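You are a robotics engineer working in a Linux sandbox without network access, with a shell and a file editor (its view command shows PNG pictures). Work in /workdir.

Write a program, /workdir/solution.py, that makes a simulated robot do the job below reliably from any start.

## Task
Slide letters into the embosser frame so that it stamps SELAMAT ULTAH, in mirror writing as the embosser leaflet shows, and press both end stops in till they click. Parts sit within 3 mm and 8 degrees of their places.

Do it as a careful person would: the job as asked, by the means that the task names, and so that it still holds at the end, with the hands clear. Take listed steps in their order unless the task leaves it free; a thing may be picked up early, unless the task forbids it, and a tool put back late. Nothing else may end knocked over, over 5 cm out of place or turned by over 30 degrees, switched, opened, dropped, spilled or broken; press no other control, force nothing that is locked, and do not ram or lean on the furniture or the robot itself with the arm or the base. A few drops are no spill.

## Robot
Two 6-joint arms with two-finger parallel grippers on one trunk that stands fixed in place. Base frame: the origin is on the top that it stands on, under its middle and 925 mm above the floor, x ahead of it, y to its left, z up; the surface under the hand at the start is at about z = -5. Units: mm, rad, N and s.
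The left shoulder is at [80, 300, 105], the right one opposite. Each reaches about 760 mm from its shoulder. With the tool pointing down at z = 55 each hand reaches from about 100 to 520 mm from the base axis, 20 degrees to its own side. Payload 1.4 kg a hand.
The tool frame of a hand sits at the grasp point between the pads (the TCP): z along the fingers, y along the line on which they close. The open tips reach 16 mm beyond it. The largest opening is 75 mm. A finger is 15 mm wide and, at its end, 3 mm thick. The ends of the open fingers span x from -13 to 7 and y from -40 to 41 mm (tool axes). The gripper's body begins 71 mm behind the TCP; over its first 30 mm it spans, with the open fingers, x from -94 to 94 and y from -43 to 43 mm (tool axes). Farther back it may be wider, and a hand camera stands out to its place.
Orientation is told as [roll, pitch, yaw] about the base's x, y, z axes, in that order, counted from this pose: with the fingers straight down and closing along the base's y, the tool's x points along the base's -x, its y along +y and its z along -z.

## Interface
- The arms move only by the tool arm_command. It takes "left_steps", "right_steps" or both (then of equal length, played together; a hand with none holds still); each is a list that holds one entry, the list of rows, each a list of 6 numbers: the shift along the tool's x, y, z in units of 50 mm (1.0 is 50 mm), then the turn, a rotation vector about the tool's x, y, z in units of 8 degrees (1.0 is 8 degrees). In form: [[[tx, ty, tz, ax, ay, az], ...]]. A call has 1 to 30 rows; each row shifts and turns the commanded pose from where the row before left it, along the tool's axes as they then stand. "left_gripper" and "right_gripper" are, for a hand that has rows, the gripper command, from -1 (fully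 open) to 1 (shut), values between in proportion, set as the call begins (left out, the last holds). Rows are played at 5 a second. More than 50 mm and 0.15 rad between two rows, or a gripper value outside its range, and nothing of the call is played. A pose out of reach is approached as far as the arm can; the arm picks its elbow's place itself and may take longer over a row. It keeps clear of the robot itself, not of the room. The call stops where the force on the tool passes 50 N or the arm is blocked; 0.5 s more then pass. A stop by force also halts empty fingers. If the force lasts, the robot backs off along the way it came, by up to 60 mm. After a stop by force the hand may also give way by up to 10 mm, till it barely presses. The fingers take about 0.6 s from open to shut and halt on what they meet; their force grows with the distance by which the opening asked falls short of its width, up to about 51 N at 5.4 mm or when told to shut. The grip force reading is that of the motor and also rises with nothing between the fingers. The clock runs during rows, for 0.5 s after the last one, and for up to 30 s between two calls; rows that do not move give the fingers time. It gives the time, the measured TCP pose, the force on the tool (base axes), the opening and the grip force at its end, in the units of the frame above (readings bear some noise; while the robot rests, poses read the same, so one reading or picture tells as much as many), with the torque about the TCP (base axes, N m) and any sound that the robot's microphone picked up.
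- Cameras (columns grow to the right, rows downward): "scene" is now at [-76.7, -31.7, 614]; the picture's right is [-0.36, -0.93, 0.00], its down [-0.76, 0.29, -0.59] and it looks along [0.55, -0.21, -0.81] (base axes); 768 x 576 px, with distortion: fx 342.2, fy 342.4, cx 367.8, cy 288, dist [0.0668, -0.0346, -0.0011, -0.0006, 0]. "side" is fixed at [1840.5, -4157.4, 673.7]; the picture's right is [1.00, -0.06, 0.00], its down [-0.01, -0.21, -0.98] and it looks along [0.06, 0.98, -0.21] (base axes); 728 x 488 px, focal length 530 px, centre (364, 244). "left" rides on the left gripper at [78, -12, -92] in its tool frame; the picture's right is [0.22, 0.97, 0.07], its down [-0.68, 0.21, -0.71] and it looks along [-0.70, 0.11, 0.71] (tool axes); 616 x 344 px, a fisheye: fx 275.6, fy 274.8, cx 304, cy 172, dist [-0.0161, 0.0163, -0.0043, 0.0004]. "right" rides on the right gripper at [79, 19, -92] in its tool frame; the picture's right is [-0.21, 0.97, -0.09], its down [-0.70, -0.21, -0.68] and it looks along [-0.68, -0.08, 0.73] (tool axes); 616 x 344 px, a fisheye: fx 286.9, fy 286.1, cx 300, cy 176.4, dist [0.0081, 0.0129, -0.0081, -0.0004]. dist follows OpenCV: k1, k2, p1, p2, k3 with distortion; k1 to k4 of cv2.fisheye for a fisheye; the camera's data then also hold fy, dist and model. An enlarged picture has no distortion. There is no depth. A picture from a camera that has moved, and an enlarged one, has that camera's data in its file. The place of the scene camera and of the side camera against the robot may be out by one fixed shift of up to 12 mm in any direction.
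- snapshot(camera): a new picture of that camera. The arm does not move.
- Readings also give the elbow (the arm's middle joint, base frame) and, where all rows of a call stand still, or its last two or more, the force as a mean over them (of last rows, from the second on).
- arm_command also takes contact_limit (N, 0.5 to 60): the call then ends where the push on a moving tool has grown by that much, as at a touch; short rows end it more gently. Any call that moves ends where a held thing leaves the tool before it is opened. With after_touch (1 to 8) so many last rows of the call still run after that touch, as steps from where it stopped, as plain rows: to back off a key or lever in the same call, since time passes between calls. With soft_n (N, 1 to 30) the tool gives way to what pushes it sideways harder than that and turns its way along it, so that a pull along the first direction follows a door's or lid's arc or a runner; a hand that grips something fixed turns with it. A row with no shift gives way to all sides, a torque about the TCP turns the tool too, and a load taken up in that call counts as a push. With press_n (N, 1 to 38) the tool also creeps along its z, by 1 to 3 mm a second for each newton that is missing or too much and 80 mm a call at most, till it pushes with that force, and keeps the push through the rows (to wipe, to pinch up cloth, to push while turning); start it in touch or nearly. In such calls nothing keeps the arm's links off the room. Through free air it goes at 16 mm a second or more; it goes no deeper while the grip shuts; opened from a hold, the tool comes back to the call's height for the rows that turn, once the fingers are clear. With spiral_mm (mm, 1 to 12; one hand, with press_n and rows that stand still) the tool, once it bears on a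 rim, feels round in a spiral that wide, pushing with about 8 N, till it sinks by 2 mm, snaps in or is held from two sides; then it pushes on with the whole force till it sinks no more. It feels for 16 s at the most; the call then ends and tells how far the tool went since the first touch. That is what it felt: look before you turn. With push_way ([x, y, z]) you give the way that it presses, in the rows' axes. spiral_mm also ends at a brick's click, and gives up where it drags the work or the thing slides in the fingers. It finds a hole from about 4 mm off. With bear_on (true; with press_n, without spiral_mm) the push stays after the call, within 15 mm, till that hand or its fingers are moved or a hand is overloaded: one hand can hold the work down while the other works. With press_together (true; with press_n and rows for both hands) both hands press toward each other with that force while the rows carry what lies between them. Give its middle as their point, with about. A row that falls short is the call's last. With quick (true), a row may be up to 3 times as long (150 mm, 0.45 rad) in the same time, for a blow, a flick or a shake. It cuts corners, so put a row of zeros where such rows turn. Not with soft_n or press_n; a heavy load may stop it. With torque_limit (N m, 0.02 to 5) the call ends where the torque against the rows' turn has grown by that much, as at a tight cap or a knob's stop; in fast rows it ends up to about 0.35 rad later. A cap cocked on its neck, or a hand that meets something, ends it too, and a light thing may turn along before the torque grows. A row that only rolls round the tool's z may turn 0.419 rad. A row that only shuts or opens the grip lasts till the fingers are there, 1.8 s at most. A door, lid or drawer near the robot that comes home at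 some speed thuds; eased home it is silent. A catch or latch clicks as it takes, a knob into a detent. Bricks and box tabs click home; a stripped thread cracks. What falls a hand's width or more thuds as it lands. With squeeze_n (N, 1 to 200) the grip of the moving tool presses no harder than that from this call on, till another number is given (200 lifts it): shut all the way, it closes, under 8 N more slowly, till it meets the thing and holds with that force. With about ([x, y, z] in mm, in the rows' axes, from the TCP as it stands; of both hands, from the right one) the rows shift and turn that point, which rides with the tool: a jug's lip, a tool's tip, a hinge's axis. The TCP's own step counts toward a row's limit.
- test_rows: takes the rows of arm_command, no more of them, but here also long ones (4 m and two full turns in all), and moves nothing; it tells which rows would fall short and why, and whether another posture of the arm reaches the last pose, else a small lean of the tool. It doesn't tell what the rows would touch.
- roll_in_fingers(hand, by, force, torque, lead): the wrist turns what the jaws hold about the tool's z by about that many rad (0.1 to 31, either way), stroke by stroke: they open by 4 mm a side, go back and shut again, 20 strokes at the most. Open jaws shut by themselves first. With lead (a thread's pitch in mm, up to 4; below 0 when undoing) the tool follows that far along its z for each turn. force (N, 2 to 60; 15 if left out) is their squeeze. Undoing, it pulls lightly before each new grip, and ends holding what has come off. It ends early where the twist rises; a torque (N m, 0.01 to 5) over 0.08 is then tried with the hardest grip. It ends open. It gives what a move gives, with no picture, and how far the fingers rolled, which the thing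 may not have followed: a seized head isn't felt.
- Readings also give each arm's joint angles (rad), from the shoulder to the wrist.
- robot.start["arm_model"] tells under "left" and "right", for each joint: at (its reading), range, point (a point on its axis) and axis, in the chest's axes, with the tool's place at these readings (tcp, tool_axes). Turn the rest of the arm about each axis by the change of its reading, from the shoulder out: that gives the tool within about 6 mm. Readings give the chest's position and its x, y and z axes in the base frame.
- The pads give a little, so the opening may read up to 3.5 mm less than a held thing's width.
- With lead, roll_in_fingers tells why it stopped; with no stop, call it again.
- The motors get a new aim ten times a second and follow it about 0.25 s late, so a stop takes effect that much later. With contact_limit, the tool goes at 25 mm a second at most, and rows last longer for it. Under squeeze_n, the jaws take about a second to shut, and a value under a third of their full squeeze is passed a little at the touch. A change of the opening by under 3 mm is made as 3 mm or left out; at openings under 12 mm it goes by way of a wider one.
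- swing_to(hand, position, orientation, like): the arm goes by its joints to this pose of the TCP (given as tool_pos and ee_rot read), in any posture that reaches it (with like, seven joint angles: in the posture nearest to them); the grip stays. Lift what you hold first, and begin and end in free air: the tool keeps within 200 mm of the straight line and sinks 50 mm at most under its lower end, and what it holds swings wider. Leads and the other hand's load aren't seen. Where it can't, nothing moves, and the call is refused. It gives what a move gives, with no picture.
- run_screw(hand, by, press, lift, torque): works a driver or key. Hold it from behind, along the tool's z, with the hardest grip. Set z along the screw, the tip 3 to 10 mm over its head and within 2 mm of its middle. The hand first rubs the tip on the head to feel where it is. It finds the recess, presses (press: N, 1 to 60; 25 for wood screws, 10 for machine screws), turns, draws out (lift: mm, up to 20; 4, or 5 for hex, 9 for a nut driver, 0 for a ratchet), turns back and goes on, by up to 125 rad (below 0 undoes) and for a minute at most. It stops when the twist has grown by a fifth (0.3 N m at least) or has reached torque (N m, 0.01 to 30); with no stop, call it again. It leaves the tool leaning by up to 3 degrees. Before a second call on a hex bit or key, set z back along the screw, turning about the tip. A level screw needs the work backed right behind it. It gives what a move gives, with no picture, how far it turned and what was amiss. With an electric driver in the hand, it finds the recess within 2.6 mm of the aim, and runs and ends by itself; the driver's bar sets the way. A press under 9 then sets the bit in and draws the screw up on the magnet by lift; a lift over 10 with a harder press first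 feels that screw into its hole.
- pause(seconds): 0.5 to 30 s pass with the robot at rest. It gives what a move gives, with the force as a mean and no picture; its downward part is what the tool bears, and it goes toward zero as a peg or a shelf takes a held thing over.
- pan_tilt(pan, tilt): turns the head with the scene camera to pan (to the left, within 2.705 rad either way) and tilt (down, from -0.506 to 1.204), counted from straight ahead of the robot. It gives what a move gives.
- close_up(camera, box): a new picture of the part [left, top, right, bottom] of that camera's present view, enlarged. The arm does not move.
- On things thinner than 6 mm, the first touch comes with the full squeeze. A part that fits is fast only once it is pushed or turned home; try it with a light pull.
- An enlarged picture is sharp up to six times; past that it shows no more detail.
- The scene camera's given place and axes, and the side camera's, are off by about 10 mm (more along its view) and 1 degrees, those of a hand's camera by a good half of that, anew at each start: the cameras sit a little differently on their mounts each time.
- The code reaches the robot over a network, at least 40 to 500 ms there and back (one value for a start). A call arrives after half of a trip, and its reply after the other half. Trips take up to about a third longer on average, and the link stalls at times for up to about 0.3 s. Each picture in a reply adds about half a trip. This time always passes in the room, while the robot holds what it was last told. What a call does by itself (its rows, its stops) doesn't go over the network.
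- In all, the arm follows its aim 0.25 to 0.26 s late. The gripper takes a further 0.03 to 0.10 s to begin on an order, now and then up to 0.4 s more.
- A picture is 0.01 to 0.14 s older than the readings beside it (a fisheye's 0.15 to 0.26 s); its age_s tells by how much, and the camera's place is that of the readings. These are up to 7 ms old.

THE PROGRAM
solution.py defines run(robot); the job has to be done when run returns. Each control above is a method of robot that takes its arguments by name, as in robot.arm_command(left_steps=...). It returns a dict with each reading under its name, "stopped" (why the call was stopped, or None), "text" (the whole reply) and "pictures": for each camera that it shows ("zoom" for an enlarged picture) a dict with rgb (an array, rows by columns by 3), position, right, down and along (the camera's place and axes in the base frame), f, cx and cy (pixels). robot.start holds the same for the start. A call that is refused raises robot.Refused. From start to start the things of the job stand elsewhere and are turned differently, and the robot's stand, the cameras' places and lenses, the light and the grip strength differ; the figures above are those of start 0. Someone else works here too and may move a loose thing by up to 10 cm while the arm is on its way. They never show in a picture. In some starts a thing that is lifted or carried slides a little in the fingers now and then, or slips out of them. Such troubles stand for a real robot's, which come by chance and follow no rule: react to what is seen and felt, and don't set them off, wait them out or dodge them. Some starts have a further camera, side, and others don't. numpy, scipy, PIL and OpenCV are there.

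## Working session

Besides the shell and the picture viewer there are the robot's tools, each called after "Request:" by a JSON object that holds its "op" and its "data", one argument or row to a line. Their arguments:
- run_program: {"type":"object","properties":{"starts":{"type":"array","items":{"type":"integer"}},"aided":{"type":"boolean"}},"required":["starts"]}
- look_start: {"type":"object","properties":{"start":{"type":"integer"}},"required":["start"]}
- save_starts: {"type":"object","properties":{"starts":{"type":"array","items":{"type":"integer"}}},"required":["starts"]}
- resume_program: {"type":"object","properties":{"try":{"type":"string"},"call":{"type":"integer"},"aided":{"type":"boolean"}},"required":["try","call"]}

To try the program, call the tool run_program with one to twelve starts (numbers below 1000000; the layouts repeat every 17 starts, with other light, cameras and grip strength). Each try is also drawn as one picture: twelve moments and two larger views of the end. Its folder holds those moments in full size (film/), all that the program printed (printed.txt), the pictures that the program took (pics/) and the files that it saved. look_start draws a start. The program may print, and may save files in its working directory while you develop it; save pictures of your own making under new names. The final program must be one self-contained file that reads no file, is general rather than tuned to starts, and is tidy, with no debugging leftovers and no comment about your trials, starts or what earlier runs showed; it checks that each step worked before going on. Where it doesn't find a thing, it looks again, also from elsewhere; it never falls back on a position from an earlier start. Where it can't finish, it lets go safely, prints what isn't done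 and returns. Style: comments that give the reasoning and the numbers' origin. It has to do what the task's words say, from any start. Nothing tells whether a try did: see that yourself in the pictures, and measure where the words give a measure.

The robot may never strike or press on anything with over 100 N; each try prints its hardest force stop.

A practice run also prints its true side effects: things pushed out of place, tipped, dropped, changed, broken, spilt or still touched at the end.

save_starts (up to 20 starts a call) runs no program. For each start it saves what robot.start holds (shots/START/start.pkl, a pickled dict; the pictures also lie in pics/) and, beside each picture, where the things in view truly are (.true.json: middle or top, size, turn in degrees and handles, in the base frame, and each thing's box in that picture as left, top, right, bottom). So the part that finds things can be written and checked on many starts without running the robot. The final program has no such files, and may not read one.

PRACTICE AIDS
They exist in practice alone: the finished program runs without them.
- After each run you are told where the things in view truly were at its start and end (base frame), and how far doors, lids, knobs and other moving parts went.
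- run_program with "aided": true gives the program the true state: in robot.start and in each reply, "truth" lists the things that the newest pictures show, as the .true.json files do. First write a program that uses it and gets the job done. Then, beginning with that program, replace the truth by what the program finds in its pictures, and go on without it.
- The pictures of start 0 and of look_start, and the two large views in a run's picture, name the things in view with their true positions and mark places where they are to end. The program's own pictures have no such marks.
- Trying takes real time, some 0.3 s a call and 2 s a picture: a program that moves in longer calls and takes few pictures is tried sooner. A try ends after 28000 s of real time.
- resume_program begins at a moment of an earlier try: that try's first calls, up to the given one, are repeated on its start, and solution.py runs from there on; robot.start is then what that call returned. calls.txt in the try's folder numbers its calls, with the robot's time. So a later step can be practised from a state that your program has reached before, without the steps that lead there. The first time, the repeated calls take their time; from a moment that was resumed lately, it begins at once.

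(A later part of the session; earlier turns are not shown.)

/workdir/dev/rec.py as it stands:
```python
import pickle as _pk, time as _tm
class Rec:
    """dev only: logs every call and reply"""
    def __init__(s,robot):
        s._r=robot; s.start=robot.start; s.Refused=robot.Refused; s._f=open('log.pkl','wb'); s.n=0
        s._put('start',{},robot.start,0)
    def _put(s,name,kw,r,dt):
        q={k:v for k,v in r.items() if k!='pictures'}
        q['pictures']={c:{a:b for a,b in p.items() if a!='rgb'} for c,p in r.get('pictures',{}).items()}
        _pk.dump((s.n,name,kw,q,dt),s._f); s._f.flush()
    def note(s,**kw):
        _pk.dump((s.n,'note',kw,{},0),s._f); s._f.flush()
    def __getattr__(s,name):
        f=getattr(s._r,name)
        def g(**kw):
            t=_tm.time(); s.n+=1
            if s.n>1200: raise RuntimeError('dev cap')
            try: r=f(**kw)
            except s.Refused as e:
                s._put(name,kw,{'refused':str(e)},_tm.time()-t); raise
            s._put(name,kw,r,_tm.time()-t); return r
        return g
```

```bash
cd /workdir && cat > dev/check025.py <<'EOF'
import numpy as np
D = {
1009:"s 356 -190 30 -91;e 356 -170 30 -91;l 310 -149 30 -91;a 357 -130 30 -91;m 358 -109 30 -91;a 358 -89 30 -91;t 358 -69 30 -91;u 310 -169 30 -91;a 311 -108 30 -91;l 357 -150 30 -91;t 311 -129 30 -91;h 311 -88 30 89;# 312 -65 28 89;# 359 -46 28 -92",
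1010:"s 378 -141 24 94;e 377 -123 24 -86;l 333 -108 24 -86;a 372 -49 24 -86;m 374 -67 24 -86;a 374 -86 24 -86;t 332 -89 24 -86;u 334 -126 24 -86;a 331 -71 24 -86;l 376 -104 24 -86;t 371 -30 24 -86;h 330 -52 24 94;# 329 -31 22 94;# 370 -10 22 94",
1011:"s 337 -158 29 89;e 338 -137 29 -91;l 290 -115 29 -91;a 340 -53 29 -91;m 339 -74 29 -91;a 339 -95 29 -91;t 340 -32 29 -91;u 290 -136 29 -91;a 291 -73 29 -91;l 338 -116 29 -91;t 291 -94 29 -91;h 292 -52 29 89;# 292 -28 27 -91;# 341 -8 27 -91",
1012:"s 343 -231 26 -96;e 345 -212 26 -96;l 303 -189 26 -96;a 349 -174 26 -96;m 351 -155 26 -96;a 307 -151 26 -96;t 355 -117 26 -96;u 302 -208 26 -96;a 353 -136 26 -96;l 347 -193 26 -96;t 306 -170 26 -96;h 309 -132 26 -96;# 357 -96 24 84;# 312 -110 24 -96",
1013:"s 389 -164 28 96;e 387 -144 28 -84;l 386 -125 28 -84;a 379 -67 28 -84;m 381 -86 28 -84;a 383 -105 28 -84;t 338 -110 28 -84;u 342 -149 28 -84;a 337 -90 28 -84;l 341 -129 28 -84;t 377 -47 28 -84;h 335 -71 28 96;# 376 -25 27 -85;# 333 -49 27 96",
1014:"s 342 -126 20 -88;e 341 -108 20 -88;l 299 -91 20 -88;a 338 -36 20 -88;m 339 -54 20 -88;a 340 -72 20 -88;t 299 -73 20 -88;u 300 -109 20 -88;a 298 -55 20 -88;l 340 -90 20 -88;t 338 -18 20 -88;h 297 -37 20 -88;# 337 3 19 92;# 296 -16 19 91",
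1015:"s 296 -188 20 -92;e 297 -170 20 -92;l 258 -153 20 -92;a 260 -119 20 -92;m 299 -119 20 -92;a 299 -102 20 -92;t 259 -136 20 -92;u 258 -170 20 -92;a 298 -136 20 -92;l 298 -153 20 -92;t 300 -85 20 -93;h 260 -102 20 88;# 300 -67 19 88;# 261 -82 19 -92",
1016:"s 372 -4 27 85;e 374 14 27 -95;l 375 33 27 -95;a 377 51 27 -95;m 378 69 27 -95;a 380 88 27 -94;t 335 54 27 -94;u 332 17 27 -94;a 336 72 27 -94;l 333 36 27 -94;t 381 106 27 -95;h 337 91 27 86;# 339 111 25 86;# 382 127 25 84",
1017:"s 389 -53 33 90;e 388 -33 33 -90;l 342 -12 33 -90;a 389 8 33 -90;m 389 28 33 -90;a 342 28 33 -90;t 389 69 33 -90;u 342 -33 33 -90;a 389 48 33 -90;l 389 -13 33 -90;t 342 8 33 -90;h 342 49 33 90;# 389 92 31 90;# 342 72 31 -90",
}
for k, s in D.items():
    it = [(p.split()[0], *map(float, p.split()[1:])) for p in s.split(';')]
    yaw = np.median([t[4] for t in it if t[0] in 'elamtu'])
    u = np.array([np.cos(np.radians(yaw)), np.sin(np.radians(yaw))]); v = np.array([-u[1], u[0]])
    P = np.array([t[1:3] for t in it]); a = -P @ u; b = P @ v
    out = []
    for far in (True, False):
        idx = sorted([i for i in range(len(it)) if (b[i] > (b.max()+b.min())/2) == far], key=lambda i: a[i])
        out.append('%s gaps %s across %.1f' % (''.join(it[i][0] for i in idx).upper(), np.round(np.diff(a[idx])).astype(int), np.ptp(b[idx])))
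    err = max(abs((t[4]-yaw+m/2) % m - m/2) for t in it for m in [180 if t[0] in 'sh#' else 360])
    print(k, ' | '.join(out), '| turn', err, '| z', sorted({t[3] for t in it}))
EOF
python dev/check025.py; grep -n "off its aim\|hasn't left the fingers" solution.py
```

```text
1009 SELAMAT# gaps [20 20 20 21 20 20 23] across 0.9 | ULTAH# gaps [20 20 21 20 23] across 0.7 | turn 1.0 | z [28.0, 30.0]
1010 SELAMAT# gaps [18 19 18 19 18 19 20] across 1.3 | ULTAH# gaps [18 19 18 19 21] across 1.6 | turn 0.0 | z [22.0, 24.0]
1011 SELAMAT# gaps [21 21 21 21 21 21 24] across 1.4 | ULTAH# gaps [21 21 21 21 24] across 0.9 | turn 0.0 | z [27.0, 29.0]
1012 SELAMAT# gaps [19 19 19 19 19 19 21] across 0.2 | ULTAH# gaps [19 19 19 19 22] across 1.0 | turn 0.0 | z [24.0, 26.0]
1013 SELAMAT# gaps [20 19 20 19 19 20 22] across 1.6 | ULTAH# gaps [20 19 20 19 22] across 1.5 | turn 1.0 | z [27.0, 28.0]
1014 SELAMAT# gaps [18 18 18 18 18 18 21] across 0.9 | ULTAH# gaps [18 18 18 18 21] across 1.0 | turn 1.0 | z [19.0, 20.0]
1015 SELAMAT# gaps [18 17 17 17 17 17 18] across 1.0 | ULTAH# gaps [17 17 17 17 20] across 0.8 | turn 1.0 | z [19.0, 20.0]
1016 SELAMAT# gaps [18 19 18 18 19 18 21] across 1.1 | ULTAH# gaps [19 18 18 19 20] across 0.9 | turn 1.5 | z [25.0, 27.0]
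1017 SELAMAT# gaps [20 20 21 20 20 21 23] across 1.0 | ULTAH# gaps [21 20 20 21 23] across 0.0 | turn 0.0 | z [31.0, 33.0]
740:            raise Trouble(f"the {self.name} hand is held {length(off):.0f} mm off its aim")
1764:            raise Trouble(f"the {self.carried.part.kind} hasn't left the fingers")
```

```bash
cd /workdir && sed -n 1,80p solution.py; grep -n "open(\|import \|truth\|imwrite\|\.save\|pickle" solution.py
```

```text
"""Sets SELAMAT ULTAH in the embosser frame and presses both end stops in.

The leaflet says "drop in at the left, slide to the right": S E L A M A T and an end stop in
the far channel, then U L T A H and an end stop in the near one. The letters are mirrored, so
the first of a word ends at the right, and their heads point away from the robot.

The arms are read some degrees and up to a centimetre wrong, while a part has half a
millimetre of play in its pocket, and the scene camera may hang metres away. So all is done
with the hand cameras: they are calibrated on their own fingers and on the board, and every
grasp and insertion is steered by what one picture shows of fingers, part and frame together.

Lengths are in mm and angles in rad. A pose is a 4 x 4 matrix, or a stack of them.
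"""
import copy
import itertools
from collections import Counter, namedtuple

import cv2
import numpy as np
from scipy.spatial import ConvexHull
from scipy.spatial.transform import Rotation


# ---------------------------------------------------------------------------------------------
# Poses
# ---------------------------------------------------------------------------------------------

DEG = np.pi / 180
X, Y, Z = 0, 1, 2


def shift(x=0.0, y=0.0, z=0.0):
    offset = np.stack(np.broadcast_arrays(x, y, z), -1)
    pose = np.tile(np.eye(4), offset.shape[:-1] + (1, 1))
    pose[..., :3, 3] = offset
    return pose


def turn(axis, angle):
    pose = np.tile(np.eye(4), np.shape(angle) + (1, 1))
    i, j = (axis + 1) % 3, (axis + 2) % 3
    pose[..., i, i] = pose[..., j, j] = np.cos(angle)
    pose[..., j, i] = np.sin(angle)
    pose[..., i, j] = -np.sin(angle)
    return pose


def inv(pose):
    return np.linalg.inv(pose)


def place_of(pose):
    return pose[..., :3, 3]


def apply(pose, points):
    """Points (n x 3, or a single one) carried by a pose, or by each pose of a stack."""
    points = np.asarray(points, float)
    turned = points @ np.swapaxes(pose[..., :3, :3], -1, -2)
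    return turned + (pose[..., None, :3, 3] if pose.ndim > 2 and points.ndim > 1 else place_of(pose))


def from_step(step):
    """The pose for a step of six numbers: a shift, then a rotation vector."""
    pose = shift(*step[:3])
    pose[:3, :3] = Rotation.from_rotvec(step[3:]).as_matrix()
    return pose


def to_step(pose):
    return np.r_[place_of(pose), Rotation.from_matrix(pose[:3, :3]).as_rotvec()]


def yaw_of(pose):
    return np.arctan2(pose[..., Y, X], pose[..., X, X])


def length(vectors):
    return np.linalg.norm(vectors, axis=-1)

14:import copy
15:import itertools
16:from collections import Counter, namedtuple
18:import cv2
19:import numpy as np
20:from scipy.spatial import ConvexHull
21:from scipy.spatial.transform import Rotation
```

```bash
cd /workdir && sed -n 660,790p solution.py; echo ......; sed -n 1690,1800p solution.py
```

```text
    def joints_for(self, pose):
        true = self.solve(shift(*-self.errors[6:9]) @ pose)
        joints = true - self._bent(true - self._bent(true, self.errors), self.errors)
        joints[..., 2] = np.where(true[..., 2] < JOINT_LOW[2], np.minimum(true, joints)[..., 2], joints[..., 2])
        return joints

    def leeway(self, pose):
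        """How far the joint nearest to its end is from it at this pose; below 0 it is out of reach."""
        joints = self.joints_for(pose)
        return np.minimum(joints - JOINT_LOW, JOINT_HIGH - joints).min(-1)

    @property
    def tool(self):
        return self.true_pose(self.joints)

    def pressing(self, pose, force):
        """The pose to aim at for the fingertips to stay at this one and push with a force (N, base axes)."""
        joints = self.joints_for(pose)
        tips = apply(self.true_pose(joints + 1e-4 * np.eye(7, 6)), FINGERTIPS)
        return self.true_pose(joints + (tips[:6] - tips[6]) / 1e-4 @ force / STIFFNESS)

    # Motion

    def _play(self, commands, **options):
        """Commands these joint values, one a row. Raises Trouble if the robot doesn't follow."""
        poses = self.read_pose(np.array([self.command, *commands]))
        units = np.repeat([ROW_SHIFT, ROW_TURN], 3)
        rows = []
        for before, after in zip(poses, poses[1:]):
            for left in range(int(length((to_step(inv(before) @ after) / units).reshape(2, 3)).max()) + 1, 0, -1):
                step = to_step(inv(before) @ after) / left
                rows.append((step / units).tolist())
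                before = before @ from_step(step)
        for first in range(0, len(rows), MAX_ROWS):
            self._take(self._call("arm_command", **{self.name + "_steps": [rows[first:first + MAX_ROWS]]}, **options))
            if self.reply["stopped"] or "out of reach" in self.reply["text"]:
                self.command, self.command_known = self.joints, False
                raise Trouble(f"the {self.name} arm stopped: {self.reply['stopped'] or 'out of reach'}")
        self.command = commands[-1]

    def follow(self, path, rest=1, free=True, **options):
        """Takes the joints through a path, each commanded ahead by its dead band so that it
        arrives. Rows of rest let it settle, as a picture is up to 0.26 s old. How a move through
        free air ends is used to aim the next one better."""
        ahead = np.clip(np.diff([self.joints, *path], axis=0) / 0.001, -1, 1)
        commands = list(np.array(path) + ahead * self.dead_band + self.bias)
        # The play is taken up from the side on which each joint was last.
        for joints in path:
            self.joints = np.where(np.abs(joints - path[-1]) > 0.01, joints, self.joints)
        self._play(commands + commands[-1:] * rest, **options)
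        if free:
            short = np.clip(path[-1] - self.joints, -0.008, 0.008)
            self.bias = np.clip(self.bias + 0.25 * short, -0.03, 0.03)
            self.dead_band = np.clip(self.dead_band + 0.08 * short * ahead[-1], 0.3 * DEAD_BAND, 2.5 * DEAD_BAND)

    def move(self, *poses, speed=100.0, **options):
        """Moves the tool in straight lines through these poses, at speed mm/s."""
        path = []
        for before, after in zip((self.tool, *poses), poses):
            step = to_step(inv(before) @ after)
            count = int(max(length(step[:3]), 100 * length(step[3:])) / (speed / 5)) + 1
            path += [self.joints_for(before @ from_step(step * (k + 1) / count)) for k in range(count)]
        self.follow(list(np.clip(path, JOINT_LOW, JOINT_HIGH)), **options)

    def settle(self, pose, across, height):
        """Moves to a pose, and again until the fingertips are within these tolerances (mm) of it:
        the joints stick and slip, so that each move ends a millimetre or two off."""
        bias, far = self.bias, 0
        for _ in range(8):
            self.move(pose)
            off = apply(self.tool, FINGERTIPS) - apply(pose, FINGERTIPS)
            if length(off[:2]) < across and abs(off[Z]) < height:
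                return
            # One wide miss may be a joint's jump; after three running, something is in the way.
            far = far + 1 if length(off) > 5 else 0
            if far == 3:
                break
        if far:
            self.bias = bias
            raise Trouble(f"the {self.name} hand is held {length(off):.0f} mm off its aim")

    def find_command(self):
        """Rows count from the commanded pose, which no reading tells at the start or after a stop.
        A swing to where the tool already is sets it."""
        if not self.command_known:
            self.command, self.command_known, self.bias = self.joints, True, np.zeros(6)
            self._take(self._call(
                "swing_to", hand=self.name, position=self.reply[self.name + "_tool_pos"],
                orientation=self.reply[self.name + "_ee_rot"], like=self.reply[self.name + "_joint angles"]))

    def set_gap(self, gap, squeeze=FULL_SQUEEZE):
        if abs(gap - self.gap) > 3:
            order = float(np.clip(1 - 2 * gap / FULL_GAP, -1, 1))
            self._play([self.command], squeeze_n=squeeze, **{self.name + "_gripper": order})

    def let_go(self, gap):
        """Opens the fingers, having eased any push. Where they halt on something they might wedge
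        in it and lift it, so they are shut again before they try a little higher."""
        start = self.tool
        for height in (0, 2, 4, 6, 8):
            self.move(shift(z=height) @ start, free=False)
            self.set_gap(gap)
            if self.gap >= gap - 3:
                return
            self.set_gap(0)
        raise Trouble(f"the {self.name} fingers don't open")

    def rise(self, by):
        self.move(shift(z=by) @ self.tool, speed=60, free=False)

    @property
    def holding(self):
        return self.gap > 8 and self.reply[self.name + "_grasp_force"] > 10

    # The camera

    def look(self, point, spread):
        """A picture of about spread rad to each side of a point given in tool axes."""
        ray = unit(apply(inv(self.mount), point))
        middle = unit(ray[:2]) * np.arccos(ray[Z]) * self.lens["f"] + [self.lens["cx"], self.lens["cy"]]
        size = np.array(self.lens["rgb"].shape[1::-1])
        # The enlargement is square whatever the box, so a low box will do, also at the view's rim.
        half = np.array([spread * self.lens["f"], 8])
        middle = np.clip(middle, half, size - half)
        reply = self._call("close_up", camera=self.name, box=np.r_[middle - half, middle + half].round(1).tolist())
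        return Picture(reply["pictures"]["zoom"], self)

    def look_at(self, point, width):
        """A picture about width mm across, of a point given in base axes."""
        distance = length(point - place_of(self.tool @ self.mount))
......
        # An end stop's top and bottom look alike, so which is which has to be kept in mind.
        if seen and seen.kind == STOP and seen.pose[:3, Z] @ part.pose[:3, Z] < 0:
            seen.turn_over()
        if seen:
            self.note(seen)
        else:
            self.scan(arm)
        return seen

    def pick(self, plan):
        """Grasps and lifts a part. Returns the plan with the grip as it came out."""
        arm, width = plan.arm, width_in(plan.part, plan.grip)
        hover = shift(z=HOVER) @ plan.tool
        if length(place_of(arm.tool) - place_of(hover)) > 4:
            arm.settle(hover, 3.0, 6.0)
        arm.settle(plan.tool, 2.0, 1.0)
        # The closing fingers centre and square the part, so only a miss along the pads remains.
        miss = from_step(to_step(inv(plan.tool) @ arm.tool) * [1, 0, 1, 0, 1, 0])
        self.forget(plan.part)
        self.carried = plan._replace(tool=plan.tool @ miss, grip=plan.grip @ miss)
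        if plan.part.kind == FALLEN:
            self.lift_off_frame(self.carried)
        else:
            arm.set_gap(0)
            arm.rise(HOVER)
            # A lying tile may be caught by the rims of its foot, which will do for standing it up.
            widest = width if plan.part.upright else np.ptp(plan.part.solid.corners @ plan.grip[:3, Y])
            if not width - 5 < arm.gap < widest + 4:
                raise Trouble(f"the fingers hold {arm.gap:.1f} mm, not the {plan.part.kind}'s {width:.1f}")
        return self.carried

    def lift_off_frame(self, plan):
        """Lifts a fallen part, drawing it to the left in case its foot is under the lips. The frame
        is light; if it comes along all the same, it is set down again."""
        arm = plan.arm
        for _ in range(4):
            # The closing fingers right a tilted part, which levers against the frame with about their force.
            arm.set_gap(0, squeeze=20)
            # A little too low, their tips close on the rail in which the channel runs, which is wider than a part.
            if arm.gap < 2 * RAIL_HALF[Y] * self.board.scale[Y] - 4:
                break
            arm.set_gap(arm.gap + 6)
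            arm.rise(3)
        else:
            raise Trouble("the fingers close on the frame, not on the fallen part")
        grasped = arm.tool
        pulled = arm.pressing(grasped, -1.5 * self.board.frame[:3, X])
        arm.move(pulled, shift(z=12) @ pulled, shift(z=HOVER) @ grasped, speed=30, free=False)
        if not arm.holding:
            raise Trouble("the fingers have missed the fallen part")
        frame = self.board.find_frame(arm.look(*HELD_VIEW), plan.part.solid, arm.tool @ inv(plan.grip))
        if frame is None or (frame - self.board.frame)[Z, 3] > 6:
            arm.move(grasped, speed=30, free=False)
            self.release()
            raise Trouble("the frame isn't seen to stay in its seat")

    @staticmethod
    def in_hand(picture, plan):
        """The grip in which a part is truly held, or None if it isn't seen near the planned one.
        It can only slide and turn along the pads."""
        tool = inv(plan.arm.mount)
        # The pads give by 0.6 mm each.
        held = plan.part.solid.among([(fingers_solid(width_in(plan.part, plan.grip) + 1.2), plan.grip)])
        pose, share = locate(picture, held, tool @ inv(plan.grip), None, [2, 0.5, 2, 0.015, 0.03, 0.015],
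                             tool @ shift(*PAD_MIDDLE))
        return inv(pose) @ tool if share > 0.4 else None

    def release(self):
        """Lets go, and shuts the fingers above the part: it can hang crosswise between open ones."""
        arm = self.carried.arm
        arm.let_go(arm.gap + OPENING_MARGIN)
        arm.rise(HOVER)
        arm.set_gap(0)
        if arm.holding:
            raise Trouble(f"the {self.carried.part.kind} hasn't left the fingers")
        self.carried = None

    def put_down(self, plan):
        arm, corners = plan.arm, plan.part.solid.corners
        tool = plan.release @ plan.grip
        self.travel(arm, arm.joints_for(shift(z=HOVER) @ tool))
        grip = self.in_hand(arm.look(FINGERTIPS, 0.35), plan)
        held = inv(plan.grip if grip is None else grip)
        tool = shift(z=apply(plan.release, corners)[:, Z].min() - apply(tool @ held, corners)[:, Z].min()) @ tool
        arm.move(tool, speed=60, free=False)
        self.release()
        arm.set_gap(width_in(plan.part, plan.grip) + OPENING_MARGIN)     # shut, the fingers hide the part
        part = Part(plan.part.kind, tool @ held, self.board)
        # Under 35 degrees, the view is too flat to tell how it has come to rest.
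        if unit(place_of(arm.tool @ arm.mount) - part.middle)[Z] < np.sin(35 * DEG):
            arm = self.view(part.middle)
        self.look_again(arm, part)

    def recover(self):
        """After a trouble: frees the working hand, puts what it still holds back, and looks round."""
        arm, plan = self.working, self.carried
        if arm is None:
            return
        if self.latest:
            self.planner.failed.append(self.latest)
        arm.find_command()
        if apply(arm.tool, FINGERTIPS)[Z] < self.board.top + FILLED_TOP * self.board.scale[Z] + 15:
            arm.rise(HOVER)
        if plan and arm.holding:
            self.put_down(plan if plan.release is not None else plan._replace(release=plan.tool @ inv(plan.grip)))
        self.latest = self.carried = None
        self.scan(arm)


# ---------------------------------------------------------------------------------------------
# Setting the parts in the frame
```

```bash
cd /workdir && python - <<'EOF'
for d in ['025_start1013','024_start1002']:
    L=[l.split() for l in open(f'runs/{d}/calls.txt')]
    s=''
    for l in L:
        n=l[3]
        if n=='swing_to': s+=f'\n{l[0]}@{l[1]} SW '
        else: s+={'close_up':'c','arm_command':'a','snapshot':'s','pause':'p'}.get(n,n)
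    print(d,s)
EOF
cat dev/hooks.py | head -120; cat dev/build.py
```

```text
025_start1013 
1@0.8 SW ccacacacacacacac
18@23.0 SW ccacacacacacacacacccccacaccccccacccccaaccaccaccacccaaacaaaaaacacaacaaaaacaaaaaaaaaaaacaaacaaaacacacccccacccccccaacacacccccccaacaaaaacaaaaaacaaacaaaaacacaacaaaaacaaaaaaaaacaacaaaaaacacaacaaaaacaaaaaaaaacaacaaaaaacacaacaaaaacaaaaaaaacaaacaaaaaaacaaaaaacacaaaacacaacaaaaacaaaaaaaaaaaacaaacaaaaaaaaacacaacaaaaacaaaaaaacaaacaaaaacacaacaaaaacaaaaaacaacaaaaaacacaacaaaaaacaaaaaaacaaaacacaacaaaaacaaaaaaaaacaacaaaaaaacacaacaaaaacaaaaacacaaaaacacaaaaaaaaaacaacaaaacacaacaaaaacaaaaaaacaaacaaaaaacaaaaaacaacaaaaacacaacaaaaacaaaaaacaacaaaacacaacaaaaacaaaaacaacaaaaaaaaaaacaaaaaacaaacaaaaaacaaaaaacaacaaaaaaaaacacaacaaaaaacaaaaaa
024_start1002 
1@1.1 SW ccacacacacacacac
18@34.0 SW ccacacacacacacacacccccacaccccccaccccccaaccccacaccacccaaacaaaaacacaacaaaaacaaaaaaaaaaaacaaacaaaacaaaaaacaaacaaaaacacaacaaaaacaaaaaaaaacaacaaaaaaaaacacaacaaaaacaaaaaaaaacaacccccacaaaaaaacacaacaaaaacaaaaaaaacaacaaaaacaaaaaacacaaaaacacaacaaaaacaaaaaaacaacaaaacaaaaaacaacaaaaaaaacacaacaaaaacaaaaaacaacaaaaacacaacaaaaaacaaaaaacaacaaaaaacacaacaaaaaacaaaaaaacaaaaacaaaaaacacaaaaacacaacaaaaaacaaaaaaaaacaaacaaaacacaacaaaaacaaaaaaaacaacaaaaaacaaaaaacacaaaaaacacaacaaaaacaaaaaaacaacaaaacaaaaaaacaaaaaacccaacaaaaacacaacaaaaacaaaaaaaaacaacaaaacacaacaaaaacaaaaacaaacaaaacacaacaaaaaacaaaaaaaa
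# dev hooks: log what is seen
def _hook(robot):
    global LOG, find_fallen, fit, identify, locate
    robot=Rec(robot); np.set_printoptions(precision=1,suppress=True,linewidth=200)
    lf=open('dev.txt','w')
    def LOG(*a): print(f'[{robot.n}]',*a,file=lf,flush=True)
    look=Arm.look
    def look2(s,*a):
        p=look(s,*a); p.n=robot.n; robot.note(pic=s.name,joints=s.joints,gap=s.gap,errors=s.errors,mount=s.mount,colour=s.board_colour); return p
    Arm.look=look2
    fol=Arm.follow
    def fol2(s,path,*a,**k):
        j=s.joints; fol(s,path,*a,**k); robot.note(move=s.name,j0=j,path=np.array(path),joints=s.joints,bias=s.bias,db=s.dead_band,free=k.get('free',True),cmd=s.command)
    Arm.follow=fol2
    f0=fit
    def fit(p,shape,pose,*a):
        r=f0(p,shape,pose,*a)
        if not _hook.quiet:
            _hook.best.append((shape,float(r[1]),r[0]))
            robot.note(fit=p.n,cls=len(shape.points)>900 and 'frame' or 'part',pixels=Edges(p,shape,r[0],a[0]).pixels.astype(np.float16),share=r[1],pose=r[0],guess=pose)
        return r
    _hook.quiet=False; _hook.best=[]; i0=identify
    ff=find_fallen
    def find_fallen(ps,b,known):
        r=ff(ps,b,known); LOG('fallen',r and apply(inv(b.frame),r.middle)); robot.note(fallen=[p.n for p in ps],filled=len(b.filled),known=[(q.kind,q.pose) for q in known]); return r
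    def identify(p,b,place,*e):
        _hook.quiet=True; r=i0(p,b,place,*e); _hook.quiet=False
        robot.note(fit=p.n,place=place,filled=len(b.filled),kind=r and r.kind,pose=r and r.pose,pixels=Edges(p,r.solid,inv(p.camera)@r.pose).pixels.astype(np.float32) if r else [])
        LOG('identify',place,*((r.kind,r.middle,round(yaw_of(r.pose)/DEG),round(r.pose[2,2],2)) if r else ('-',))); return r
    bi=Board.__init__
    def bi2(s,p,a,f):
        bi(s,p,a,f); robot.note(board={k:v for k,v in s.__dict__.items() if isinstance(v,(np.ndarray,float))})
        LOG('board',to_step(s.seat)[:3],round(yaw_of(s.seat)/DEG,1),s.scale.round(3).tolist(),'leaflet',to_step(inv(s.middle)@s.leaflet)[1].round(),'corr',np.std([q.correction for q in p],0)/[1,1,1,DEG,DEG,DEG])
        for q in a: LOG(q.name,q.errors[:6]/DEG,q.errors[6:9])
    Board.__init__=bi2
    pk=Bench.pick
    def pk2(s,plan):
        LOG('pick',plan.part.kind,plan.arm.name,place_of(plan.tool),'tilt',round(-np.arcsin(plan.tool[2,0])/DEG),'cost',round(plan.cost,1),'to','frame' if plan.release is None else place_of(plan.release)); r=pk(s,plan); LOG('  gap',plan.arm.gap); return r
    Bench.pick=pk2
    def rel(s,pose):
        r=min((inv(s.board.in_channel(k,ROW_START[k]+POCKET[X]/2))@pose for k in(0,1)),key=lambda q:abs(q[1,3])); return S6(r)
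    b0=locate
    def locate(*a):
        r=b0(*a); _hook.last.append(r); return r
    _hook.last=[]
    sh=Setter.sight_held
    def sh2(s,plan):
        k=()
        _hook.last=[]; a=plan.arm; robot.note(held=robot.n+1,kind=plan.part.kind,grip=plan.grip,sunk=k,filled=len(s.filled))
        try: f,g=sh(s,plan,*k)
        except Trouble: LOG('  held FAIL',a.gap,_shares()); raise
        LOG('  held','slip',S6(plan.grip@inv(g))[[0,2,4]],'frame',S6(inv(s.board.frame)@f)[:3],'rel',rel(s,inv(f)@a.tool@inv(g)),'F',a.reply[a.name+'_ft_force'],_shares()); return f,g
    Setter.sight_held=sh2
    def _shares(): return [round(float(q[1]),2) for q in _hook.last]
    ic=Setter.find_in_channel
    def ic2(s,p,f,slot):
        r=ic(s,p,f,slot); robot.note(chan=p.n,kind=slot.kind,short=slot.short,filled=len(s.filled)); _hook.last=_hook.last[-3:]
        LOG('  part',slot.kind,p.arm.name,r if r is None else round(r,1),S6(inv(inv(p.camera)@f@slot.now)@_hook.last[-2][0]),_shares()); return r
    Setter.find_in_channel=ic2
    sf=Board.find_frame
    def sf2(s,*a):
        r=sf(s,*a)
        if r is None: LOG('  NO FRAME',_shares()[-1])
        elif __import__('sys')._getframe(1).f_code.co_name=='drop_in':
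            q=a[0].arm; s.board=s; LOG('  dip',rel(s,inv(r)@a[2]),'depth',round(7*s.scale[2],1),'tips',round(apply(inv(r)@q.tool,fingers_solid(q.gap).corners)[:,2].min()-20*s.board.scale[2],1),'F',q.reply[q.name+'_ft_force'],_shares()[-1])
        return r
    Board.find_frame=sf2
    se=Bench.search
    def se2(s,w=None): LOG('search',w,s.searches); se(s,w); LOG('known',''.join(sorted(p.kind[0] for p in s.loose)))
    Bench.search=se2
    pr=Planner.presser
    def pr2(s,p):
        r=pr(s,p); LOG('presser',r[0].name,'tilt',round(np.arccos(min(1,-r[1][2,2]))/DEG),'yaw',round(yaw_of(r[1]@FINGERS_DOWN)/DEG),'leeway',round(r[0].leeway(r[1]),2)); return r
    Planner.presser=pr2
    tk=Arm._take
    def tk2(s,r):
        tk(s,r)
        for l in r['text'].split('\n'):
            if l.startswith('heard'): LOG(l,r[s.name+'_ft_force'])
    Arm._take=tk2
    ti=Trouble.__init__
    def ti2(s,*a): ti(s,*a); LOG('TROUBLE',*a)
    Trouble.__init__=ti2
    return robot
def S6(pose): return to_step(pose)/[1,1,1,DEG,DEG,DEG]
_run0=run
def run(robot):
    try: _run0(_hook(robot))
    except Exception as e:
        import traceback; LOG(traceback.format_exc()); print('CRASH',repr(e))
import glob,sys
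src=''.join(open(f).read() for f in sorted(glob.glob('/workdir/dev/src/p*.py')))
open('/workdir/dev/lib.py','w').write(src)
if len(sys.argv)>1 and sys.argv[1]!='final':
    src+='\n'+open('/workdir/dev/rec.py').read()+''.join(open('/workdir/dev/'+f).read() for f in sys.argv[1:])
if len(sys.argv)>1: open('/workdir/solution.py','w').write(src)
compile(src,'s','exec')
```

```bash
cd /workdir && python - <<'EOF'
import re
for d in ['025_start1013','024_start1002']:
    L=[l.split() for l in open(f'runs/{d}/calls.txt')]
    s=''.join({'close_up':'c','arm_command':'a'}.get(l[3],'S') for l in L)
    print(d)
    print(' '.join(f"{m.start()+1}@{float(L[m.start()][1]):.0f}:{m.group()[0]}{len(m.group())}" for m in re.finditer(r'a{3,}|c{2,}',s)))
EOF
grep -n "settle(" solution.py; grep -n "def scan" -A22 solution.py; sed -n 1800,2068p solution.py
```

```text
025_start1013
2@1:c2 19@23:c2 36@52:c5 44@58:c6 51@62:c5 58@70:c2 61@72:c2 64@75:c2 67@78:c3 70@81:a3 74@87:a6 86@105:a5 92@112:a12 105@128:a3 109@135:a4 117@145:c5 123@149:c7 136@165:c7 146@176:a5 152@185:a6 159@196:a3 163@204:a5 174@219:a5 180@225:a9 193@241:a6 205@256:a5 211@263:a9 224@282:a6 236@299:a5 242@309:a8 251@322:a3 255@329:a7 263@340:a6 272@352:a4 282@365:a5 288@372:a12 301@388:a3 305@395:a9 320@415:a5 326@423:a7 334@435:a3 338@440:a5 349@455:a5 355@462:a6 365@474:a6 377@490:a6 384@498:a7 392@513:a4 402@528:a5 408@536:a9 421@551:a7 434@569:a5 440@579:a5 448@587:a5 456@595:a10 470@612:a4 480@626:a5 486@635:a7 494@647:a3 498@654:a6 505@664:a6 515@678:a5 526@695:a5 532@702:a6 542@716:a4 552@731:a5 558@738:a5 567@751:a11 579@766:a6 586@776:a3 590@784:a6 597@794:a6 607@812:a9 622@831:a6 629@839:a6
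024_start1002
2@2:c2 19@35:c2 36@73:c5 44@84:c6 51@93:c6 59@105:c4 66@115:c2 69@119:c3 72@124:a3 76@133:a5 87@154:a5 93@163:a12 106@186:a3 110@194:a4 115@205:a6 122@217:a3 126@225:a5 137@248:a5 143@257:a9 156@282:a9 171@312:a5 177@321:a9 189@341:c5 196@351:a7 209@375:a5 215@384:a8 227@405:a5 233@416:a6 242@432:a5 253@452:a5 259@461:a7 270@482:a4 275@494:a6 285@514:a8 299@542:a5 305@551:a6 315@569:a5 326@589:a6 333@600:a6 343@618:a6 355@640:a6 362@652:a7 370@675:a5 376@689:a6 385@703:a5 396@725:a6 403@738:a9 413@757:a3 417@765:a4 427@785:a5 433@794:a8 445@816:a6 452@832:a6 461@848:a6 473@870:a5 479@879:a7 490@898:a4 495@909:a7 503@922:a6 509@930:c3 515@943:a5 526@965:a5 532@975:a9 545@996:a4 555@1016:a5 561@1025:a5 567@1038:a3 571@1046:a4 581@1066:a6 588@1078:a8
725:    def settle(self, pose, across, height):
1704:            arm.settle(hover, 3.0, 6.0)
1705:        arm.settle(plan.tool, 2.0, 1.0)
1986:            arm.settle(tool(slot.short + 7), 3.0, 1.5)
2009:            arm.settle(shift(z=5) @ tool, 1.5, 2.0)
1584:    def scan(self, arm, on_table=True):
1585-        """Identifies all that is new in the view of a hand. Returns the picture of that view."""
1586-        wide = arm.look_around()
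1587-        eye, new = place_of(wide.camera), []
1588-        for place in spot_parts(wide, self.board, self.loose, on_table)[:14]:
1589-            if all(length(np.cross(part.middle - eye, unit(place - eye))) > 18 for part in new):
1590-                part = identify(arm.look_at(place, 100), self.board, place)
1591-                # The leaflet has parts drawn on it.
1592-                if (part and self.board.beyond_frame(part.middle) > 5
1593-                        and apply(inv(self.board.leaflet), part.middle)[Y] < -5):
1594-                    new.append(part)
1595-                    self.note(part)
1596-        return wide
1597-
1598-    def view(self, point, yaw=0.0):
1599-        """Takes the nearer arm to where its camera looks down on a point, turned by about this yaw
1600-        from the arm's heading. Returns that arm."""
1601-        arm = min(self.arms, key=lambda each: length(point - each.base))
1602-        heading = np.arctan2(*(point - arm.base)[1::-1])
1603-        radii, heights, yaws, tilts = grid(np.arange(180, 560, 30), [100, 128], yaw * np.array([0, 0.5, 1]),
1604-                                           np.arange(0, 31, 10) * DEG)
1605-        tools = (shift(*arm.base[:2]) @ turn(Z, heading) @ shift(radii, 0, heights) @ turn(Z, yaws)
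1606-                 @ FINGERS_DOWN @ turn(Y, -tilts))
# Setting the parts in the frame
# ---------------------------------------------------------------------------------------------

# Leaning like this, a part dips its near left corner about 3 mm into the pocket before its
# underside meets the far rim or a lip.
LEAN = turn(Y, -7 * DEG) @ turn(X, 10 * DEG)
STOP_FLOAT = 1.8                # until it clicks, an end stop rests this high on its catch
PRESS_GAP = 12.0                # both fingertips still stand on an end stop


class Slot:
    """A part's way along a channel, from the pocket to its home, as poses in the frame's axes."""

    def __init__(self, board, row, number, kind):
        self.kind, self.solid = kind, board.solids[kind]
        self.pocket = board.in_channel(row, ROW_START[row] + POCKET[X] / 2)
        self.home = self.pocket if kind == STOP else board.in_channel(row, ROW_END[row] - TILE_BODY[X] * (number + 0.5))
        self.way = (self.home - self.pocket)[X, 3]
        self.short = self.way       # how much of that way the part still has to go
        self.entered = False        # whether the part may be in the channel

    @property
    def now(self):
        return self.home @ shift(-self.short)


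class Setter:
    """Puts parts into the frame. The frame has 2 mm of play in its seat and each posture bends an
    arm differently, so it is sighted anew for each step."""

    def __init__(self, arms):
        self.arms, self.filled = arms, []
        self.board = self.bench = None

    @property
    def steps_left(self):
        steps = [(row, number, kind) for row, word in enumerate(ROWS) for number, kind in enumerate((*word, STOP))]
        return steps[len(self.filled):]

    @property
    def depth(self):
        return CHANNEL_DEPTH * self.board.scale[Z]

    @property
    def clicked(self):
        return any(arm.heard_click for arm in self.arms)

    def get_bearings(self):
        """Finds the board, the frame and the loose parts, and calibrates the arms on them."""
        if self.bench:
            self.bench.park()
        for raised in (0, 25, 50):
            try:
                pictures = [picture for arm in self.arms for picture in survey(arm, raised)]
                self.board = Board(pictures, self.arms, self.filled)
                break
            except Trouble as trouble:
                print(f"Looking again: {trouble}.")
        else:
            raise Impasse("the embosser frame isn't to be found in its seat on the board")
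        self.bench = Bench(self.board, self.arms)
        self.bench.search()

    def withdraw(self):
        """Puts down whatever is held and takes the hands clear."""
        for _ in range(3 if self.bench else 0):
            try:
                if self.bench.carried or not all(arm.command_known for arm in self.arms):
                    self.bench.recover()
                self.bench.park()
                return
            except Trouble as trouble:
                print(f"On withdrawing: {trouble}.")

    # Looking

    def find_in_channel(self, picture, frame, slot):
        """How far short of its home a part stands on the channel's floor; None if it isn't seen there."""
        view = inv(picture.camera) @ frame @ slot.now
        near = [other for other in self.filled if length(place_of(other.home - slot.now)) < 60]
        upper = slot.solid.above(self.depth + 1).among([(other.solid, inv(slot.now) @ other.home) for other in near])
        (pose, share), (_, on_rim) = (locate(picture, upper, view @ shift(z=z), picture.behind_hand(),
                                             [3, 1, 1, 0.02, 0.02, 0.05]) for z in (0, self.depth))
        # The way to the part's top is seen far better than its distance, which the floor gives.
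        top = np.array([0, 0, body_of(slot.kind)[Z] * self.board.scale[Z]])
        eye, seen = place_of(inv(view)), apply(inv(view) @ pose, top)
        x, y, _ = eye + (seen - eye) * (top - eye)[Z] / (seen - eye)[Z]
        square = length(to_step(inv(view) @ pose)[3:]) < 7 * DEG and share > 0.57
        within = abs(y) < 2 and -4 < slot.short - x < slot.way + 4
        # A plain end stop has too few edges to show its height; its click will tell that.
        down = slot.kind == STOP or (seen - top)[Z] < 0.6 * self.depth and share > on_rim - 0.1
        return slot.short - x if square and within and down else None

    def sight_held(self, plan):
        """The frame's pose, and the grip as it is now: a part may slide in the fingers."""
        picture = plan.arm.look(*HELD_VIEW)
        grip = self.bench.in_hand(picture, plan) if plan.arm.holding else None
        if grip is None:
            raise Trouble(f"the {plan.part.kind} isn't in the fingers as it was grasped")
        frame = self.board.find_frame(picture, plan.part.solid, picture.tool @ inv(grip))
        if frame is None:
            raise Trouble("the frame isn't seen in its place")
        return frame, grip

    def sight_part(self, arm, slot):
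        """Notes where a part stands in its channel, and returns the frame's pose. It is looked for
        where it should be, from three sides, and then all along its way."""
        expected, frame_seen = slot.short, False
        for again, slot.short in enumerate([expected] * 3 + list(np.arange(slot.way, -8, -15))):
            if again in (1, 2):
                self.bench.step_aside(arm)
            picture = arm.look_at(apply(self.board.frame @ slot.now, [0, 0, 10]), 150)
            frame = self.board.find_frame(picture, slot.solid, self.board.frame @ slot.now)
            short = None if frame is None else self.find_in_channel(picture, frame, slot)
            if short is not None:
                slot.short = short
                self.bench.forget(Part(slot.kind, frame @ slot.now, self.board))
                return frame
            frame_seen |= frame is not None
        slot.short, slot.entered = expected, self.clicked or not frame_seen
        raise Trouble(f"the {slot.kind} isn't seen standing in the channel")

    # Handling

    def drop_in(self, plan, slot):
        """Stands the held part in a pocket. The arm can't hit half a millimetre, so the part is
        dipped in leaning, drawn into the pocket's near left corner, and righted as it goes down."""
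        arm, depth, pocket = plan.arm, self.depth, slot.pocket
        # It comes down 4 mm to the left, clear of the letter beside an end stop's pocket.
        above = pocket @ shift(-4, 4, depth + 7) @ LEAN
        self.bench.travel(arm, arm.joints_for(shift(z=16) @ self.board.frame @ above @ plan.grip))
        frame, grip = self.sight_held(plan)
        slot.entered, slot.short = True, slot.way

        def tool(x, y, z, lean=np.eye(4), force=(0, 0, 0)):
            return arm.pressing(frame @ pocket @ shift(x, y, z) @ lean @ grip, frame[:3, :3] @ force)

        def held():
            return inv(frame @ pocket) @ arm.tool @ inv(grip)

        down = 0.3
        for _ in range(6):
            arm.move(frame @ above @ grip, speed=50)
            frame, grip = self.sight_held(plan)
            # Its middle is about level with the rim at the touch; 3 mm more make sure of that.
            arm.move(tool(4, 4, depth + 6, LEAN), tool(4, 4, depth - 3, LEAN), speed=30, free=False)
            touch = held()[Z, 3]
            # The whole board slides from about 5 N on, so the sideways pushes stay well under that.
            arm.move(tool(-1, 2, touch, LEAN, (-1.5, -0.5, -down)), tool(-1, 0, touch, LEAN, (-1, -1.5, -down)),
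                     tool(-1, 0, touch - 3.5, force=(-0.7, -0.7, -down)), tool(0, 0, 0, force=(-0.3, -0.3, -3.5)),
                     speed=30, rest=2, free=False)
            seen = self.board.find_frame(arm.look(*HELD_VIEW), slot.solid, arm.tool @ inv(grip))
            frame = frame if seen is None else seen
            # Under this push its height reads 0.6 mm low, give or take 0.8.
            halfway = (depth + (STOP_FLOAT if slot.kind == STOP else 0)) / 2 - 0.6
            if held()[Z, 3] < halfway and abs(held()[Y, 3]) < 2.5 or self.clicked:
                # Fingertips that reach into the pocket would wedge in it as they open.
                tips = apply(inv(frame @ pocket) @ arm.tool, fingers_solid(arm.gap).corners)[:, Z].min()
                if tips < depth + 1.5:
                    arm.rise(depth + 2.5 - tips)
                # A sticking joint can jump on so short a move, and lift the part out again.
                if held()[Z, 3] < depth - 1 or self.clicked:
                    self.bench.release()
                    return
            # If it has ridden over the walls, it is held down harder the next time.
            down = min(down + 0.8, 3.5) if held()[:2, 3].sum() < -2 else 0.3
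            # In case it is in after all, its foot is drawn from under the lips before it is lifted.
            pulled = arm.pressing(arm.tool, -frame[:3, X])
            arm.move(pulled, shift(z=depth + 3 - held()[Z, 3]) @ pulled, speed=30, free=False)
        raise Trouble(f"the {slot.kind} doesn't go into the pocket")

    def slide(self, slot):
        """Pushes a tile home with the shut fingertips. Held in the fingers it would wedge under
        the lips, as the soft wrist gives way."""
        behind = slot.home @ shift(-TILE_BODY[X] * self.board.scale[X] / 2, 0, self.depth + 4)

        def tool(short, up=0.0):
            return frame @ behind @ shift(-short, 0, up) @ pusher

        for _ in range(4):
            frame = self.board.frame
            arm, pusher = self.bench.planner.pusher(frame @ behind @ shift(-slot.short - 8), frame @ behind)
            self.bench.travel(arm, arm.joints_for(tool(slot.short + 8, HOVER)))
            arm.set_gap(0)
            frame = self.sight_part(arm, slot)
            arm.move(tool(slot.short + 8, HOVER / 2), rest=0, free=False)
            arm.settle(tool(slot.short + 7), 3.0, 1.5)
            # In stages, so that a tile that sticks is noticed before the board is dragged along.
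            for goal in np.linspace(slot.short, 0, int(abs(slot.short) / 25) + 2)[1:]:
                arm.move(tool(goal), speed=60, rest=0, free=False)
                slot.short = min(slot.short, -(inv(frame @ behind) @ arm.tool @ inv(pusher))[X, 3])
                if slot.short > goal + 8:
                    break
            arm.move(arm.pressing(tool(slot.short), 1.5 * frame[:3, X]), speed=30, free=False)
            arm.move(tool(slot.short + 6), tool(slot.short + 10, HOVER), speed=60, free=False)
            self.sight_part(arm, slot)
            if slot.short < 1.3:
                return
        raise Trouble(f"the {slot.kind} sticks {slot.short:.0f} mm short of its place")

    def press(self, slot):
        """Presses the end stop that stands in its pocket home with the fingertips, till it clicks.
        Pressed off its middle it tilts and sticks, so the fingers are spread, and move on between tries."""
        top = apply(slot.home, [0, 0, STOP_BODY[Z] * self.board.scale[Z]])
        arm, presser = self.bench.planner.presser(apply(self.board.frame, top))
        for aside in (0, 2, -2):
            self.bench.travel(arm, arm.joints_for(shift(z=HOVER) @ presser))
            arm.set_gap(PRESS_GAP)
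            tool = self.sight_part(arm, slot) @ inv(self.board.frame) @ presser @ shift(aside)
            arm.settle(shift(z=5) @ tool, 1.5, 2.0)
            arm.move(shift(z=-1) @ tool, speed=30, free=False)
            touch = arm.tool
            # Push fits take up to about 25 N; the robot stops at 50. An easy one clicks as it is dropped in.
            for force in (14, 26, 38):
                arm.move(arm.pressing(touch, [0, 0, -force]), speed=50, rest=2, free=False)
                if self.clicked:
                    break
            arm.move(touch, shift(z=HOVER) @ touch, speed=60, free=False)
            if self.clicked:
                return
        # Upside down it looks the same but doesn't catch, so it has to come out and be turned over.
        lower = (FALLEN_BODY - STOP_BODY)[Z] * self.board.scale[Z] / 2
        part = Part(FALLEN, self.board.frame @ slot.now @ shift(z=-lower), self.board)
        part.turn_over()
        self.bench.note(part)
        slot.entered = False
        raise Trouble("the end stop doesn't click this way up")

    def fill(self, slot):
        """Brings a part home, taking up after each trouble from where things then stand."""
        self.bench.planner.failed.clear()
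        for attempt in range(12):
            try:
                if attempt:
                    slot.entered &= not (self.bench.carried and self.bench.carried.arm.holding)
                    self.bench.recover()
                if attempt in (5, 9):
                    self.get_bearings()
                if not slot.entered:
                    if attempt:
                        # A part that has got lost may lie in the way.
                        self.bench.search([kind for _, _, kind in self.steps_left])
                    pocket = self.board.frame @ slot.pocket
                    plan = self.bench.fetch(slot.kind, [pocket, pocket @ LEAN])
                    for arm in self.arms:
                        arm.heard_click = False
                    self.drop_in(plan, slot)
                if slot.kind == STOP:
                    self.press(slot)
                else:
                    self.slide(slot)
                self.filled.append(slot)
                return
            except Trouble as trouble:
                print(f"Trying again: {trouble}.")
        raise Impasse(f"the {slot.kind} can't be set")


def run(robot):
    setter = Setter([Arm(robot, name) for name in ("right", "left")])
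    try:
        setter.get_bearings()
        for step in setter.steps_left:
            setter.fill(Slot(setter.board, *step))
    except (Trouble, Impasse) as trouble:
        print(f"Giving up: {trouble}.")
    setter.withdraw()
    missing = [f"{kind} of {ROWS[row]}" for row, _, kind in setter.steps_left]
    print("Not done: " + ", ".join(missing) if missing else "All letters are set and both end stops have clicked.")
```

```bash
cd /workdir && md5sum solution.py dev/old/solution_024.py
cat > solution.py <<'EOF'
def run(robot):
    s = robot.start
    for k in ("time", "left_tool_pos", "left_ee_rot", "left_ft_force", "left_finger_gap", "left_grasp_force",
              "right_tool_pos", "right_ft_force", "right_finger_gap", "right_grasp_force"):
        print(k, s.get(k))
    for c in ("left", "right", "scene"):
        robot.snapshot(camera=c)
EOF
```

```text
df5dff36a68dbb234f3adb62d2eda046  solution.py
df5dff36a68dbb234f3adb62d2eda046  dev/old/solution_024.py
```

Request:
{"op": "resume_program", "data": {
  "try": "025_start1013",
  "call": 464
}}

```text
start 1013: the program ran to its end; ended at 604 s after 3 calls; force stops 0; side effects: em u1 is still touched; picture: runs/026_start1013/film.png
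truly, at the start (base frame, mm): letter s tile middle [496.0, -183.0, 15.0], turned -24.0 degrees; letter e tile middle [445.0, 14.0, 15.0], turned 14.0 degrees; letter l tile middle [380.0, -215.0, 15.0], turned -110.0 degrees; letter a tile middle [526.0, 89.0, 15.0], turned -15.0 degrees; letter m tile middle [530.0, -96.0, 15.0], turned -23.0 degrees; letter a tile middle [481.0, 33.0, 15.0], turned -4.0 degrees; letter t tile middle [254.0, 162.0, 15.0], turned -48.0 degrees; letter u tile middle [365.0, 223.0, 15.0], turned -12.0 degrees; letter a tile middle [485.0, -38.0, 15.0], turned 71.0 degrees; letter l tile middle [253.0, -110.0, 15.0], turned 12.0 degrees; letter t tile middle [302.0, -320.0, 15.0], turned -149.0 degrees; letter h tile middle [263.0, -175.0, 15.0], turned -16.0 degrees; end stop middle [497.0, -274.0, 13.0], turned -136.0 degrees; end stop middle [585.0, -173.0, 2.0], turned 25.0 degrees; letter f tile middle [400.0, -297.0, 15.0], turned -84.0 degrees; letter k tile middle [360.0, 111.0, 15.0], turned -84.0 degrees
truly, at the end (base frame, mm): letter s tile middle [390.0, -164.0, 28.0], turned 96.0 degrees; letter e tile middle [388.0, -145.0, 28.0], turned -84.0 degrees; letter l tile middle [386.0, -125.0, 28.0], turned -84.0 degrees; letter a tile middle [379.0, -67.0, 28.0], turned -84.0 degrees; letter m tile middle [382.0, -86.0, 28.0], turned -84.0 degrees; letter a tile middle [383.0, -106.0, 28.0], turned -84.0 degrees; letter t tile middle [254.0, 162.0, 15.0], turned -48.0 degrees; letter u tile middle [342.0, -150.0, 28.0], turned -84.0 degrees; letter a tile middle [485.0, -38.0, 15.0], turned 71.0 degrees; letter l tile middle [341.0, -130.0, 28.0], turned -84.0 degrees; letter t tile middle [377.0, -48.0, 28.0],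 turned -84.0 degrees; letter h tile middle [263.0, -175.0, 15.0], turned -16.0 degrees; end stop middle [376.0, -25.0, 27.0], turned -85.0 degrees; end stop middle [585.0, -173.0, 2.0], turned 25.0 degrees; embosser frame middle [360.0, -95.0, 14.0], turned -84.0 degrees; embosser board middle [390.0, -92.0, 2.0], turned -84.0 degrees
time 603.2
left_tool_pos [344.5, -107.5, 44.0]
left_ee_rot [-0.229, 0.02, 0.625]
left_ft_force [1.8, -0.6, 0.4]
left_finger_gap 0.0
left_grasp_force 42.4
right_tool_pos [213.6, -300.8, 130.0]
right_ft_force [2.3, 0.5, 1.1]
right_finger_gap 12.0
right_grasp_force 0.0
```

```bash
cd /workdir && cp solution.py dev/stub.py && cp dev/old/solution_024.py solution.py && md5sum solution.py && ls runs | tail -2 && d=runs/$(ls runs | tail -1) && ls $d && ls $d/pics | wc -l && ls $d/pics | tail
```

```text
df5dff36a68dbb234f3adb62d2eda046  solution.py
025_start1017
026_start1013
calls.txt
film
film.png
pics
printed.txt
solution.py
6
513_left.json
513_left.png
514_right.json
514_right.png
515_scene.json
515_scene.png
```

```bash
cd /workdir && md5sum solution.py && cp dev/stub.py solution.py
```

```text
df5dff36a68dbb234f3adb62d2eda046  solution.py
```

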